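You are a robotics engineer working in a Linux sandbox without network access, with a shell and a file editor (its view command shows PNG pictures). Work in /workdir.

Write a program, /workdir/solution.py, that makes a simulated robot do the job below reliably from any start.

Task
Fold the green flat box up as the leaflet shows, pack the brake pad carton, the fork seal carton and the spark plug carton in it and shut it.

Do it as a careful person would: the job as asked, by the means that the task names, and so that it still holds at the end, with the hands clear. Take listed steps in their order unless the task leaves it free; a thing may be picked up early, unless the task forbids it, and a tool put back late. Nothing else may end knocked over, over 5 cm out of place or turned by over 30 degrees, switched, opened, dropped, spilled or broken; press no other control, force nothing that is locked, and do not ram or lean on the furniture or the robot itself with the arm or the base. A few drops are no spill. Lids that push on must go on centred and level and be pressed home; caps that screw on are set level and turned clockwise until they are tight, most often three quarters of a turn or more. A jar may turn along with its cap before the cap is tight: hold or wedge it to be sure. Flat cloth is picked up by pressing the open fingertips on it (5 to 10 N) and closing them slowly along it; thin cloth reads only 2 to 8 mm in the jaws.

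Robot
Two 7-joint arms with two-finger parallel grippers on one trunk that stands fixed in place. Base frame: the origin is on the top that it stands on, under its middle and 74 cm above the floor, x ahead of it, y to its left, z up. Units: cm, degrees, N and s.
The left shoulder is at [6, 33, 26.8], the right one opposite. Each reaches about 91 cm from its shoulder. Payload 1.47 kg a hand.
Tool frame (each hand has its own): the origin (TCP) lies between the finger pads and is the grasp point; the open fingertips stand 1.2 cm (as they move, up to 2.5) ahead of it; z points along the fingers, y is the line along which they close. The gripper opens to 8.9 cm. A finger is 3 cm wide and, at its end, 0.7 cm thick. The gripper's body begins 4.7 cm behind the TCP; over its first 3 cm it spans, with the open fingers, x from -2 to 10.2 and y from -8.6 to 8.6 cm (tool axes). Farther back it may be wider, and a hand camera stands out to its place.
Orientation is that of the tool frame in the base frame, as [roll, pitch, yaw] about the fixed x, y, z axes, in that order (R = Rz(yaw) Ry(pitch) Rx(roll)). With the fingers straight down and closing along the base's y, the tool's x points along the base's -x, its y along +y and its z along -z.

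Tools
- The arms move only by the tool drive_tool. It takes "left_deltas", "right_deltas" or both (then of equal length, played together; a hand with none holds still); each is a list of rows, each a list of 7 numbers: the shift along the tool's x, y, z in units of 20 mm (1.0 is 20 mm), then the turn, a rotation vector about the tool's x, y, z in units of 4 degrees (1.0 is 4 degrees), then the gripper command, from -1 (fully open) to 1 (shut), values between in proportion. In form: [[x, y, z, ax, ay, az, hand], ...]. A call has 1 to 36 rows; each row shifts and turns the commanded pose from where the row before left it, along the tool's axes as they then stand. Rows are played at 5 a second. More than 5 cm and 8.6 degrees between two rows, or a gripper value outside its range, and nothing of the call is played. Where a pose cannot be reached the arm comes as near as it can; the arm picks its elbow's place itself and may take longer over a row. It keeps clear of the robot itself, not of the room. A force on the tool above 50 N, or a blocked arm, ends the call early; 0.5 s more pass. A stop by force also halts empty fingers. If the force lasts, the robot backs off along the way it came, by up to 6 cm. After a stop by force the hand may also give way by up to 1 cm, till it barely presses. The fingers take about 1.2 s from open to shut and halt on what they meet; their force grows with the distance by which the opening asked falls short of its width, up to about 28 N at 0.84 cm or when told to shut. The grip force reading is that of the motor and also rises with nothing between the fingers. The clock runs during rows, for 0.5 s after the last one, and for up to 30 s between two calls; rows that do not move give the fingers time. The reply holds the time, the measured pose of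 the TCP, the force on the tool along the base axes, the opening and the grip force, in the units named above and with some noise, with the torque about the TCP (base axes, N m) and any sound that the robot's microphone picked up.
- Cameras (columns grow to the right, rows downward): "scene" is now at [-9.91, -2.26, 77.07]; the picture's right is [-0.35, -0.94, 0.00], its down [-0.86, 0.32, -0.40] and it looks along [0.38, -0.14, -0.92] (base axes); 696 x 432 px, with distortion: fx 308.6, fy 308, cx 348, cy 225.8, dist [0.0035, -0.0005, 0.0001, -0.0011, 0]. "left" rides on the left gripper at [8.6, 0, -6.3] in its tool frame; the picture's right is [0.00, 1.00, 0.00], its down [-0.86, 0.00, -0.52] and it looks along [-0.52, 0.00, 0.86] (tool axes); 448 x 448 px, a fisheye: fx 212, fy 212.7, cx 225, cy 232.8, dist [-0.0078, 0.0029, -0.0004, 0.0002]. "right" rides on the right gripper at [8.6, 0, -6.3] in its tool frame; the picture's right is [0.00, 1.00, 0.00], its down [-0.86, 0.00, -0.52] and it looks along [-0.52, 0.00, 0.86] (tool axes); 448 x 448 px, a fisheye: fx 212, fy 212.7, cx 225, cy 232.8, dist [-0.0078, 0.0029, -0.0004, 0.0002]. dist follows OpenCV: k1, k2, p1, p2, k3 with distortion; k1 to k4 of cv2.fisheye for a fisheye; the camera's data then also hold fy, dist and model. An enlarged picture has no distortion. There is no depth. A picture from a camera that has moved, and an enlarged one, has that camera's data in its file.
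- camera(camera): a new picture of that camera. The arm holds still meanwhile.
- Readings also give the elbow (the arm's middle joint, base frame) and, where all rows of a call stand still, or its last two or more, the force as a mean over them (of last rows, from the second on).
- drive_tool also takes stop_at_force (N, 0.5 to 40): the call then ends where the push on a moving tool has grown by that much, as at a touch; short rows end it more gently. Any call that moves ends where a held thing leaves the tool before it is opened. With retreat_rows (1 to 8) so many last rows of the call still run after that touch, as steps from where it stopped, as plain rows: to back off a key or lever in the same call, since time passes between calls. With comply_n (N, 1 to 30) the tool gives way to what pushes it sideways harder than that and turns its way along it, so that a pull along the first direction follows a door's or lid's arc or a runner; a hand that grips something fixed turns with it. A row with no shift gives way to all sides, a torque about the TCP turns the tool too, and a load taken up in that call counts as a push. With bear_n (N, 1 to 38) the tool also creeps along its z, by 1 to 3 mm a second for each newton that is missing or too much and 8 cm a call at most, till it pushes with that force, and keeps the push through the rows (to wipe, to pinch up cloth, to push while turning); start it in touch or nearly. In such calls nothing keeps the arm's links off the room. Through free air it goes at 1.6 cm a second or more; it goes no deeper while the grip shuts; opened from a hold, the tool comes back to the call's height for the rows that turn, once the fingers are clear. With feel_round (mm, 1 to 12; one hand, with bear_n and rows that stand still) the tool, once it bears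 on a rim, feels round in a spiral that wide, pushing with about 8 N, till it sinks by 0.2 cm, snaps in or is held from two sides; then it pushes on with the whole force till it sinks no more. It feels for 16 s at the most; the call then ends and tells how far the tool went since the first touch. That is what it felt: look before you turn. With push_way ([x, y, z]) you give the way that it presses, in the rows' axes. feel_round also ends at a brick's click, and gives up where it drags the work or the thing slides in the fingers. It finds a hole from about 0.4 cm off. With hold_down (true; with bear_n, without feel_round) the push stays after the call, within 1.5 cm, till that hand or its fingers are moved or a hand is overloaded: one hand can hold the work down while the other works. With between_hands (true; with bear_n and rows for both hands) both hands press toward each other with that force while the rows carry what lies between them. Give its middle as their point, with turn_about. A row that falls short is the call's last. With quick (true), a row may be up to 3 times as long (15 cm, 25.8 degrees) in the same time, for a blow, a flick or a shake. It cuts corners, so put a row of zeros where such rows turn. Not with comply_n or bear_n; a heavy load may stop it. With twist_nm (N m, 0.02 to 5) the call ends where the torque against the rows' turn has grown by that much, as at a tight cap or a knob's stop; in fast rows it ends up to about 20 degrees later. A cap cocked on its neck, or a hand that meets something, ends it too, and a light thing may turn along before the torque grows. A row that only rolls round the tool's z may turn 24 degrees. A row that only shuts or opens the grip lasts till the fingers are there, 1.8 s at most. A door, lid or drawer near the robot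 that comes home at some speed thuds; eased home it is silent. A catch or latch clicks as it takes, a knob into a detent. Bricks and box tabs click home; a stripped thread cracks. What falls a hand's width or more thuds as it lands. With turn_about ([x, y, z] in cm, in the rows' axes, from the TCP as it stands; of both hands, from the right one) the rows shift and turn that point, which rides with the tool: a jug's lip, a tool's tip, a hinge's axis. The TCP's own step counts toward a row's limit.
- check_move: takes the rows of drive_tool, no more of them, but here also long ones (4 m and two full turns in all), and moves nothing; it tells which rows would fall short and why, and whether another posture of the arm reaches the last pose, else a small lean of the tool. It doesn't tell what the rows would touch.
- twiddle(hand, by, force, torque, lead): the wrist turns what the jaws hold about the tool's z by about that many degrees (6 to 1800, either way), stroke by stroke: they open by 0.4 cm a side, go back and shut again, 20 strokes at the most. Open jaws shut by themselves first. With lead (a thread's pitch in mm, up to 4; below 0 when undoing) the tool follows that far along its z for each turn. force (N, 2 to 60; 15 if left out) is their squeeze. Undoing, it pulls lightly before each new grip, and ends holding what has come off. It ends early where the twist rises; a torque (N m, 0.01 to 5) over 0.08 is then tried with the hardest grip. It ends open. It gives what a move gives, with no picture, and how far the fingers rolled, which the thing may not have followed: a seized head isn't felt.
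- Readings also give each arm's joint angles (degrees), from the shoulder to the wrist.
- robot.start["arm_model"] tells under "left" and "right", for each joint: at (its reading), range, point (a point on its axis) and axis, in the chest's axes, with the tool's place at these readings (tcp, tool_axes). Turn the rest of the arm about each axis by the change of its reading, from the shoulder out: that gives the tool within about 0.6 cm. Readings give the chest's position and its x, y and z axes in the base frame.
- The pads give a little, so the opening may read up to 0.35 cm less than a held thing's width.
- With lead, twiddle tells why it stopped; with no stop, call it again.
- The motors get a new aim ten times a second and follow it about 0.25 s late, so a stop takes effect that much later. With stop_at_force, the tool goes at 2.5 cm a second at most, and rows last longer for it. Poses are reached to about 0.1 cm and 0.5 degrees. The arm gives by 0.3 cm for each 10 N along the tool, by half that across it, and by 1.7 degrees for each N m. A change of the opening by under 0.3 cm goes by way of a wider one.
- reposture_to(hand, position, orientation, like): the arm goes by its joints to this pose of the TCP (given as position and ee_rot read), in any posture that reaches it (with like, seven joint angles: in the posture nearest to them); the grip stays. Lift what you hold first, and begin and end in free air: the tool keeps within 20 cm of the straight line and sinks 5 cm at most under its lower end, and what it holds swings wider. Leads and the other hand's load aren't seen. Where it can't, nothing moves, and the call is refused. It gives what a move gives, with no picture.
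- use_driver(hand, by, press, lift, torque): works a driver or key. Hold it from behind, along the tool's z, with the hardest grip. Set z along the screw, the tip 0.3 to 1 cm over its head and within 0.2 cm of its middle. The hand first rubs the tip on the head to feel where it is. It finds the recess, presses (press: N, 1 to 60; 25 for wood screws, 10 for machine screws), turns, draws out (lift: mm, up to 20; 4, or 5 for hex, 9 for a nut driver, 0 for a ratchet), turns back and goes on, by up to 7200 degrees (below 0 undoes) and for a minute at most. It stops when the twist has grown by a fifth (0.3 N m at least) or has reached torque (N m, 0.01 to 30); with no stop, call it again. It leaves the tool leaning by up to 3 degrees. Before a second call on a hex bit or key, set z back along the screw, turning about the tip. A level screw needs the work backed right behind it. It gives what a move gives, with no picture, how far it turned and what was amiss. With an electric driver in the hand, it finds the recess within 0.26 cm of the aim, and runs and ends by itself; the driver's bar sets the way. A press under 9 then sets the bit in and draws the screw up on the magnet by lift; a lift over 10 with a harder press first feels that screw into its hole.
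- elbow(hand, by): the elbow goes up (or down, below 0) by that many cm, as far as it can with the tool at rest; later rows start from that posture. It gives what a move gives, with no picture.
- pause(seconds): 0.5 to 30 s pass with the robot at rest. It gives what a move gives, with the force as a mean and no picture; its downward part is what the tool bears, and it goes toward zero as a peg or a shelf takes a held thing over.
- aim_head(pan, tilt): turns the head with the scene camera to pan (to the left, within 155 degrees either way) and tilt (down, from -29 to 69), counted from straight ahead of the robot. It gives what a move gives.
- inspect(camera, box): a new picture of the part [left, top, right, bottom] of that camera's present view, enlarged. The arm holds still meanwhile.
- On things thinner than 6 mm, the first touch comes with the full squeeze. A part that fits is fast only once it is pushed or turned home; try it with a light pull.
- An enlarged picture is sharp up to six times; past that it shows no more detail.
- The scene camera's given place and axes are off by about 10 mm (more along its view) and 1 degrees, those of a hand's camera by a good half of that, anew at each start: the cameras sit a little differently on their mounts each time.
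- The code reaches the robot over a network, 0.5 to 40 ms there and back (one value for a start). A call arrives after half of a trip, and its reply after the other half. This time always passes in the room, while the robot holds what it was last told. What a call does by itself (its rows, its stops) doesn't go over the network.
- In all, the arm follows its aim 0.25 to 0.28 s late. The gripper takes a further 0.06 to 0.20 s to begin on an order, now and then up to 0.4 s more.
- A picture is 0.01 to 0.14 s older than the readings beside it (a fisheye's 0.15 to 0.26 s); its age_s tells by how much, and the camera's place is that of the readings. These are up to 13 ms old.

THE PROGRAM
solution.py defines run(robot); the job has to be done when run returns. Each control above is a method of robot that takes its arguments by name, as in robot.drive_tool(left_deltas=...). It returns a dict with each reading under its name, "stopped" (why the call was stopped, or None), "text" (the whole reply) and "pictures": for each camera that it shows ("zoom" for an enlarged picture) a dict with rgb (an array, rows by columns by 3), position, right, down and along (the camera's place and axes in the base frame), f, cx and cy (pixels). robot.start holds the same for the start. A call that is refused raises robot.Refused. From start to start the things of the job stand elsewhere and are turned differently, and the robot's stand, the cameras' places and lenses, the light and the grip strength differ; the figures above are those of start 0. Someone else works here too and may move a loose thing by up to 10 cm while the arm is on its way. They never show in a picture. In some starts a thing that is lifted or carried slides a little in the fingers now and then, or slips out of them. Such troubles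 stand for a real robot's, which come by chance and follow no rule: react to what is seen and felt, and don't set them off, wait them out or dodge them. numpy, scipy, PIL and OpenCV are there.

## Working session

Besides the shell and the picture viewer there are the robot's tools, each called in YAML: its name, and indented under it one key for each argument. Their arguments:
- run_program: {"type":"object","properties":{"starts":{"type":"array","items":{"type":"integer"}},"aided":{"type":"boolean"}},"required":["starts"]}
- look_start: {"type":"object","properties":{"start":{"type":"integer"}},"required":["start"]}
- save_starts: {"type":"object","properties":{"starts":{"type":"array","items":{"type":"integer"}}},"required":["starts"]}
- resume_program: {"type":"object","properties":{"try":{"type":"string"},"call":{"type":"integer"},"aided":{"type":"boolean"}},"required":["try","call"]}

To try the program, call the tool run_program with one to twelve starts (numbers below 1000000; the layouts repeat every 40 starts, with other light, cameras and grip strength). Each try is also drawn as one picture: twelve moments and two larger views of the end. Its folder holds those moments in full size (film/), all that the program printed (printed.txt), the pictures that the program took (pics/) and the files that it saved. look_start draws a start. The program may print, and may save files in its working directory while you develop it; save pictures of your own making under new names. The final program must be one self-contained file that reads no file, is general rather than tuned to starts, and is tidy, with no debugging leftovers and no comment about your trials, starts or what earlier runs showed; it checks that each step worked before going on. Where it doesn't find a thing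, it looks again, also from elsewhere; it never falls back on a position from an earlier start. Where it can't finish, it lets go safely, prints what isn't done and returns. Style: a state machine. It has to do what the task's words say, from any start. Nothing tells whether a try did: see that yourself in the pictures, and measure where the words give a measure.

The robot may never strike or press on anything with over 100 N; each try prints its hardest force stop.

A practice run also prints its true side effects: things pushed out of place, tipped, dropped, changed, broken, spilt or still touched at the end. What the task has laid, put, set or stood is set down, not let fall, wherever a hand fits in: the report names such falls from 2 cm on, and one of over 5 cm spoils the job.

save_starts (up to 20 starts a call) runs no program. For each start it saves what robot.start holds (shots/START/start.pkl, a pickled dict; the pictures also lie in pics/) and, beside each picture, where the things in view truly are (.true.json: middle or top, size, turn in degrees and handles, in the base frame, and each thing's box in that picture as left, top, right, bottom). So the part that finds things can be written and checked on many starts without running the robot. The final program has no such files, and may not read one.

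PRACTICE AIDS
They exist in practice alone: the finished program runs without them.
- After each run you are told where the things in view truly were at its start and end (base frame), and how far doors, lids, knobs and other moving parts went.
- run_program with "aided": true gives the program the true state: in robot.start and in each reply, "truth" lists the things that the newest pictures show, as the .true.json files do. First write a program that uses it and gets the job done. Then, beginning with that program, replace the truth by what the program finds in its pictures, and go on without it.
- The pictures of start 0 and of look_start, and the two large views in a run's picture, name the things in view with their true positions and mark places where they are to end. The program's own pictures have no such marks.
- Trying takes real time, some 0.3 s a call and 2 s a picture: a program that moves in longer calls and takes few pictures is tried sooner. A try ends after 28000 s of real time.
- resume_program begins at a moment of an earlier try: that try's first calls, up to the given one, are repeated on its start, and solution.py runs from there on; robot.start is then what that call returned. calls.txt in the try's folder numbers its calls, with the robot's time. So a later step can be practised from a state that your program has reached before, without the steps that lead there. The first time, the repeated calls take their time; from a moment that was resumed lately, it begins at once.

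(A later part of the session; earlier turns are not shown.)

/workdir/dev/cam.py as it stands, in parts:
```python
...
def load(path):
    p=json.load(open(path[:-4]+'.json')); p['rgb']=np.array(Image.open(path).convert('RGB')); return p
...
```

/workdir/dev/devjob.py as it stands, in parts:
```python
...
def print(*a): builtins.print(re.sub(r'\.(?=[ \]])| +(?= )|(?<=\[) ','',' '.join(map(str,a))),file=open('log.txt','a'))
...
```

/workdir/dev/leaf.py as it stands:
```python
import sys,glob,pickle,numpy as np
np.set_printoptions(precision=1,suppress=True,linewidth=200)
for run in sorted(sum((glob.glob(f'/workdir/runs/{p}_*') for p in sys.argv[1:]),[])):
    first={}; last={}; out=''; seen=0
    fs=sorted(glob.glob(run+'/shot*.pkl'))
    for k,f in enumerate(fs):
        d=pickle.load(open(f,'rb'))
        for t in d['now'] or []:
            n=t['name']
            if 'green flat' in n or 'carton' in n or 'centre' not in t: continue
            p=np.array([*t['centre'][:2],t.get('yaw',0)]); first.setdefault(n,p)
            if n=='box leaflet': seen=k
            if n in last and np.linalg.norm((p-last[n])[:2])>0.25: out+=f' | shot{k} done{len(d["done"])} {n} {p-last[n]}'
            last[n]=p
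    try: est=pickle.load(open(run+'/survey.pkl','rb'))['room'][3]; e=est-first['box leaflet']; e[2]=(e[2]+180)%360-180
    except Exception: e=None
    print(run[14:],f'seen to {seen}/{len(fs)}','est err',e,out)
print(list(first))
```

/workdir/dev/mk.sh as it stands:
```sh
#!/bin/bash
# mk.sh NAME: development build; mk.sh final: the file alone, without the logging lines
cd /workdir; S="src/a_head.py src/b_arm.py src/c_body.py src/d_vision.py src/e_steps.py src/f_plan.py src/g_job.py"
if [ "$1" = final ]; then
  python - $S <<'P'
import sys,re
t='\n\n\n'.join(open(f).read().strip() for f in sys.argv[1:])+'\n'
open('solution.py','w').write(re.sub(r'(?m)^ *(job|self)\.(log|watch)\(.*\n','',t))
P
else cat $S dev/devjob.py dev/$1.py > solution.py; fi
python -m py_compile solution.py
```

```bash
cd /workdir; bash dev/mk.sh final; cmp solution.py runs/078_start4020/solution.py && echo "identical to the tested one"; grep -n "STOP\|TEXT\|^[a-z_]*: " runs/080_start4020/log.txt | cut -c1-170 | head -30; cat runs/080_start4020/printed.txt | head; grep "==" runs/080_start4020/log.txt | cut -c1-90; python dev/leaf.py 080
```

```text
identical to the tested one
12: STOP in row 8 (right hand): changed by as much as was asked
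18: STOP in row 8 (right hand): changed by as much as was asked
34: STOP in row 7 (right hand): changed by as much as was asked
40: STOP in row 8 (right hand): changed by as much as was asked
42:clear_way: the spark plug carton does not lie where it was set down
50: STOP in row 16 (right hand): changed by as much as was asked
89:check: the left front ear is folded by only 55 degrees
149: STOP in row 1 (right hand): the held thing left the tool
151: STOP in row 1 (right hand): the held thing left the tool
166: STOP in row 1 (right hand): the held thing left the tool
182: STOP in row 1 (right hand): the held thing left the tool
211: TEXT heard: click, click
259: STOP in row 5 (right hand): changed by as much as was asked
266: STOP in row 8 (right hand): changed by as much as was asked
273: STOP in row 8 (right hand): changed by as much as was asked
t11 r62 #13 == clear_way left side [48.5 -57.2 -17.7] 
t71 r129 #37 == clear_way left side [48.5 -57.2 -17.7] 
t106 r180 #61 == clear_way left side [48.5 -57.2 -17.7] 
t138 r230 #84 == slide left side [48.5 -57.2 -17.7] [33.5 -15.2 -17.7]
t193 r334 #114 == clear_way left side [34.3 -29.3 -24.4] 
t226 r387 #138 == clear_way left side [34.3 -29.3 -24.4] 
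t275 r460 #177 == slide left side [33.7 -29.9 -24.8] [33.5 -12.2 -27.7]
t308 r525 #199 == calibrate right side [34.1 -17.2 -26.5] 
t334 r565 #219 == fold right side [34 -17.1 -26.8] 
t391 r666 #259 == slide left side [34 -17.3 -26.8] [33.5 -12.2 -27.7]
t410 r697 #272 == fold left side [33.6 -12.1 -27.9] 
t464 r808 #313 == fold left front ear [33.8 -12.1 -27.3] 
t516 r917 #349 == fold left front ear [34.4 -10.4 -36.9] 
t552 r986 #373 == fold left back ear [34.5 -10.2 -36.9] 
t585 r1052 #396 == fold right back ear [34.4 -10.2 -37 ] 
t616 r1114 #418 == slide right front ear [34.4 -10.4 -37.2] [33.5 -39.2 -17.7]
t640 r1159 #432 == fold right front ear [33.6 -39.1 -17.6] 
t672 r1219 #456 == fold front wall [33.7 -39.1 -17.6] 
t864 r1584 #611 == fold left lid wing [34.5 -38 -18.9] 
t916 r1665 #652 == slide right lid wing [34.6 -37.9 -19 ] [ 30.5 -21.2 -127.7]
t940 r1702 #664 == slide right lid wing [ 30.4 -28.2 -114.1] [ 30.5 -21.2 -127.7]
t958 r1725 #677 == fold right lid wing [ 30.7 -21.1 -127.5] 
t1011 r1809 #717 == fold lid flap [ 30.9 -21.4 -127.3] 
t1052 r1885 #749 == pack cartons [ 30.8 -21.3 -127.5] 
t1089 r1948 #777 == pack cartons [ 30.7 -21.1 -127.5] 
t1122 r1996 #802 == pack cartons [ 30.8 -21.1 -127.6] 
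t1154 r2045 #826 == pack cartons [ 30.7 -21 -127.6] 
t1154 r2045 #826 == fold lid [ 30.7 -21 -127.6] 
t1249 r2225 #892 == finish lid [ 30.1 -20.4 -126.6] 
080_start4020 seen to 140/152 est err [-0.2 -0.1 -1. ]  | shot139 done10 box leaflet [ 0.8  0.5 -3. ]
['box leaflet']
```

```bash
cd /workdir; python - <<'P'
import json,glob
d='runs/078_start4020'
L=[l.split() for l in open(d+'/calls.txt')]
F=sorted(glob.glob(d+'/pics/*.json'),key=lambda f:int(f.split('/')[-1].split('_')[0]))[3:]
t0=0; out=''; i=0
for l in L:
    n,t,k=int(l[0]),float(l[1]),l[3]
    s={'drive_tool':'','pause':'p','camera':'C','reposture_to':'R','aim_head':'A'}[k]
    if k=='camera':
        f=F[i]; i+=1; b=f.split('/')[-1]
        out+=f" C{n}/{b[:5]}{[round(x) for x in json.load(open(f))['position']]}".replace(', ',',')+('\n' if L[n][3]!='camera' else '')
    elif k!='pause' or t-t0>0.9: out+=f' {s}{t-t0:.1f}'
    t0=t
print(out)
P
```

```text
 p1.0 C2/002_s[-9,-5,79] C3/003_l[46,-1,31] C4/004_r[27,-48,40]
 A1.6 p1.0 C7/007_s[-16,-7,78]
 A3.1 p1.0 C10/010_s[-16,7,78]
 A2.0 p1.0 C13/013_s[-9,0,78]
 R32.3 R1.8 p1.0 C17/018_r[53,-23,18]
 1.1 1.5 p1.0 C21/023_r[53,-24,12]
 1.8 2.5 p1.5 1.2 R2.5 p1.5 0.8 p1.0 C30/034_r[24,9,16]
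 1.0 2.9 2.2 1.7 1.1 p1.0 C37/043_r[23,9,18]
 R6.2 R1.0 p1.0 C41/048_r[25,-34,21]
 1.6 1.5 p1.0 C45/053_r[25,-33,16]
 1.8 2.1 p1.5 1.1 R2.3 p1.5 0.7 p1.0 C54/064_r[24,27,19]
 1.1 1.9 1.9 1.5 1.1 p1.0 C61/072_r[24,27,20]
 R3.3 p1.0 C64/076_r[45,-18,18]
 1.2 1.5 p1.0 C68/080_r[46,-18,12]
 1.9 2.6 p1.5 1.2 R4.4 p1.5 0.8 p1.0 C77/091_r[66,-48,16]
 1.1 2.1 2.1 2.2 1.3 p1.0 C84/099_r[66,-48,18]
 R4.8 p1.0 C87/103_r[58,-56,18]
 1.7 2.7 1.8 0.7 0.7 0.7 0.8 5.7 1.3 p1.0 C98/116_r[49,-47,18]
 1.5 2.7 1.8 0.7 6.9 1.3 p1.0 C106/125_r[42,-37,18]
 1.4 2.8 1.8 0.7 6.3 1.2 p1.0 C114/134_r[43,-27,18]
 R2.3 p1.0 C117/137_r[46,-26,18]
 1.2 2.8 1.7 0.7 0.7 4.0 1.3 p1.0 C126/147_r[44,-18,18]
 R2.2 R1.6 p1.1 C130/152_l[16,-17,27]
 R2.9 p1.0 C133/155_l[47,-18,27]
 R2.9 R1.0 p1.0 C137/159_l[42,-17,27]
 R1.9 R2.5 p1.0 C141/164_r[28,-31,27]
 R2.9 p1.0 C144/167_r[48,-6,27]
 R2.9 p1.0 C147/170_r[36,-22,27]
 R3.8 R2.0 R1.1 R1.7 p1.0 C153/177_l[32,-16,17] C154/178_r[51,-27,18]
 5.2 2.8 1.7 0.9 0.9 0.7 p1.0 C162/187_l[32,-17,8] C163/188_r[51,-27,18]
 0.9 1.6 1.7 1.3 0.7 0.8 0.7 1.1 1.1 1.1 1.2 1.1 2.5 1.3 1.9 1.8 2.1 p1.5 0.9 p5.5 2.3 p1.0 C186/213_l[32,-17,8] C187/214_r[51,-27,17]
 3.3 R1.4 R2.0 p1.0 C192/220_r[44,-27,20]
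 1.2 2.4 2.1 2.9 2.3 1.1 p1.0 C200/229_r[45,-12,18]
 R2.5 R1.3 R2.0 p1.0 C205/234_l[42,-7,17] C206/235_r[23,3,18]
 1.4 2.7 1.7 0.9 0.9 0.8 p1.0 C214/243_l[42,-7,8] C215/244_r[23,3,18]
 1.4 1.5 1.3 1.2 0.7 0.7 0.7 0.7 1.2 1.1 1.7 0.7 p1.0 C229/259_l[42,-7,8] C230/260_r[23,3,10]
 2.3 1.7 1.3 0.8 0.9 0.7 0.7 1.1 1.2 1.1 1.1 1.1 2.4 1.3 1.9 1.7 2.2 p1.5 0.9 p5.5 2.3 p1.0 C253/285_l[42,-7,8] C254/286_r[24,2,17]
 3.8 R2.3 R3.7 R1.3 R5.5 p1.0 C261/294_l[10,-10,18] C262/295_r[33,-10,21]
 1.4 2.7 1.7 0.7 0.7 0.8 p1.0 C270/303_l[10,-10,18] C271/304_r[33,-10,13]
 1.9 2.9 p4.5 1.9 p1.0 C277/311_l[14,-15,18] C278/312_r[33,-10,13]
 4.4 R1.8 R6.3 R3.6 p1.0 C284/319_l[31,-22,17] C285/320_r[46,-19,18]
 1.4 2.8 1.7 0.7 0.7 p1.0 C292/327_l[31,-22,9] C293/328_r[46,-19,18]
 1.8 2.9 p4.5 1.9 p1.0 C299/334_l[31,-22,9] C300/335_r[42,-14,17]
 4.0 R1.6 R1.3 R1.5 p1.0 C306/342_l[32,-3,18] C307/343_r[27,-21,17]
 1.3 2.7 1.7 0.7 p1.0 C313/349_l[32,-3,18] C314/350_r[27,-21,8]
 1.8 3.0 p4.5 2.1 p1.0 C320/357_l[39,-3,18] C321/358_r[27,-21,8]
 3.7 R2.0 R1.1 R1.7 p1.0 C327/364_r[42,-18,23]
 1.3 2.2 2.3 4.7 1.9 1.1 p1.0 C335/372_r[42,-43,21]
 R4.3 R2.8 p1.0 C339/377_l[23,-38,17] C340/378_r[52,-54,18]
 1.4 2.9 1.7 0.8 0.7 0.7 0.7 p1.0 C349/387_l[23,-38,8] C350/388_r[52,-54,18]
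 2.3 2.9 p4.5 2.1 p1.0 C356/394_l[23,-38,8] C357/395_r[45,-54,18]
 3.7 R2.1 R2.1 p1.0 C362/401_l[27,-29,17] C363/402_r[35,-61,18]
 1.4 2.8 1.7 0.9 0.9 0.7 0.8 0.7 0.7 p1.0 C374/413_l[27,-29,8] C375/414_r[35,-61,18]
 1.0 1.5 1.6 1.1 0.7 0.7 0.7 1.4 1.1 1.1 1.3 1.4 1.1 2.7 1.1 1.6 0.7 1.1 0.7 1.3 1.4 1.3 1.5 1.5 1.3 3.3 1.3 1.9 1.7 4.1 p1.5 1.0 0.9 1.1 0.9 0.8 2.7 2.7 1.5 1.4 0.9 0.9 0.9 0.9 1.8 1.1 0.7 1.2 0.7 0.7 0.7 1.3 0.7 p1.5 0.7 p1.5 1.5 1.4 0.7 0.7 0.7 p1.0 C438/480_l[27,-30,8] C439/481_r[38,-51,20]
 4.8 1.5 1.4 0.9 0.9 0.9 1.0 1.3 0.8 0.7 1.1 0.7 0.7 1.1 0.8 1.3 0.7 0.7 1.3 0.8 p1.5 0.7 0.7 1.4 1.3 0.7 p1.0 C467/510_l[27,-30,8] C468/511_r[38,-51,21]
 3.8 1.3 0.8 0.7 0.9 0.9 0.9 0.8 1.2 1.7 R2.9 R2.3 p1.0 C482/525_l[22,-22,18] C483/526_r[46,-13,17]
 1.1 3.5 1.7 1.0 0.7 0.7 p1.0 C491/534_l[22,-22,18] C492/535_r[46,-13,8]
 0.9 1.5 1.8 1.3 0.7 0.9 0.8 0.7 0.7 0.9 1.1 1.2 1.1 1.1 2.5 1.4 1.9 1.7 1.9 p1.5 0.9 p5.5 2.2 p1.0 C517/561_l[22,-22,17] C518/562_r[46,-13,8]
 2.6 R1.5 p1.0 C522/566_r[45,-31,20]
 1.3 2.3 1.9 6.0 2.2 1.1 p1.0 C530/575_r[37,-42,18]
 R2.6 R1.6 R1.2 R1.9 p1.0 C536/581_l[41,-36,17] C537/582_r[53,-54,18]
 1.9 2.8 1.9 0.9 0.9 0.9 0.8 0.7 0.7 p1.0 C548/593_l[41,-36,8] C549/594_r[53,-54,18]
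 1.3 1.5 1.8 0.7 0.7 1.1 0.7 0.8 0.7 0.9 0.9 1.1 1.0 1.1 2.1 2.1 1.7 1.8 1.9 p1.5 0.9 p5.5 2.3 p1.0 C574/620_l[41,-36,8] C575/621_r[54,-54,17]
 R3.0 0.7 0.8 0.7 0.7 0.7 p1.0 C583/629_l[41,-36,8] C584/630_r[65,-34,18]
 0.9 1.6 1.5 1.3 0.7 0.7 0.8 0.7 0.9 0.9 1.2 1.1 1.1 2.3 1.3 2.0 1.7 1.9 p1.5 0.9 p5.5 2.5 p1.0 C608/655_l[41,-36,8] C609/656_r[67,-34,17]
 2.5 R2.4 R2.1 R2.3 p1.0 C615/662_r[24,-15,20]
 1.3 2.5 2.1 2.7 1.7 1.9 p1.0 C623/671_r[28,-7,18]
 R4.8 p1.0 C626/674_r[23,9,18]
 1.4 1.5 p1.0 C630/678_r[23,9,13]
 1.8 2.7 p1.6 1.1 R3.0 p1.5 p1.0 C638/686_r[42,-10,18]
 0.9 p1.0 C641/689_r[42,-10,16]
 0.9 1.9 2.2 1.7 1.2 p1.0 C648/696_r[41,-11,18]
 R2.5 R3.8 p1.0 C652/701_r[33,18,18]
 1.1 1.5 p1.0 C656/705_r[33,17,13]
 1.9 2.2 p1.5 1.1 R3.9 p1.5 p1.0 C664/713_r[40,-18,19]
 0.9 p1.0 C667/716_r[39,-18,17]
 1.0 2.1 2.2 1.5 1.1 p1.0 C674/723_r[40,-18,18]
 R2.4 p1.0 C677/726_r[80,-48,21]
 1.3 1.7 p1.0 C681/730_r[80,-48,16]
 1.8 2.6 p1.5 1.2 R4.2 p1.5 p1.0 C689/739_r[28,-27,21]
 0.9 p1.0 C692/742_r[28,-27,20]
 0.9 1.9 2.2 1.9 1.2 p1.0 C699/749_r[28,-27,21]
 R3.9 R3.0 p1.0 C703/753_l[20,-17,17] C704/754_r[60,-45,15]
 2.2 2.7 1.7 0.9 0.8 0.7 p1.0 C712/762_l[20,-17,8] C713/763_r[60,-45,15]
 1.9 3.1 3.3 p2.5 1.3 3.1 0.9 0.8 1.1 1.1 1.3 0.7 0.8 3.1 5.5 6.1 0.9 1.7 1.5 1.1 2.0 1.3 0.7 0.7 0.7 1.0 0.9 0.9 0.9 1.0 0.7 0.9 0.7 1.5 1.2 0.7 0.7 0.7 0.7 0.8 p3.5 1.3 1.5 0.9 1.2 p3.5 p1.0 C761/812_l[14,-11,21] C762/813_r[42,-26,20]
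 R7.6 R1.2
```

```bash
cd /workdir; cmp solution.py runs/078_start4001/solution.py && echo identical; grep -n -i "truth\|pickle\|open(\|\.log('\|watch(\|debug\|todo\|start [0-9]\|imwrite\|imread" solution.py; grep -n "print(\|^import\|^from" solution.py; awk 'length>120' solution.py | wc -l; sed -n 1,16p solution.py; python -c "import solution; print(solution.run)"
```

```text
identical
6:import itertools
7:import re
8:from dataclasses import dataclass
9:from functools import cached_property
11:import cv2
12:import numpy as np
13:from scipy import ndimage, sparse
14:from scipy.sparse.csgraph import dijkstra
15:from scipy.spatial.transform import Rotation
1705:                print(f'{state.__name__}: {trouble}')
1859:                print('not done:', step.name)
0
"""Fold a flat mailer box, pack three cartons in it and shut it, with two arms.

Units are cm, degrees and N. The box frame has its origin under the middle of the box's floor,
Y towards the lid and X to the right of that.
"""
import itertools
import re
from dataclasses import dataclass
from functools import cached_property

import cv2
import numpy as np
from scipy import ndimage, sparse
from scipy.sparse.csgraph import dijkstra
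from scipy.spatial.transform import Rotation

<function run at 0x7fd7a2a93ec0>
```

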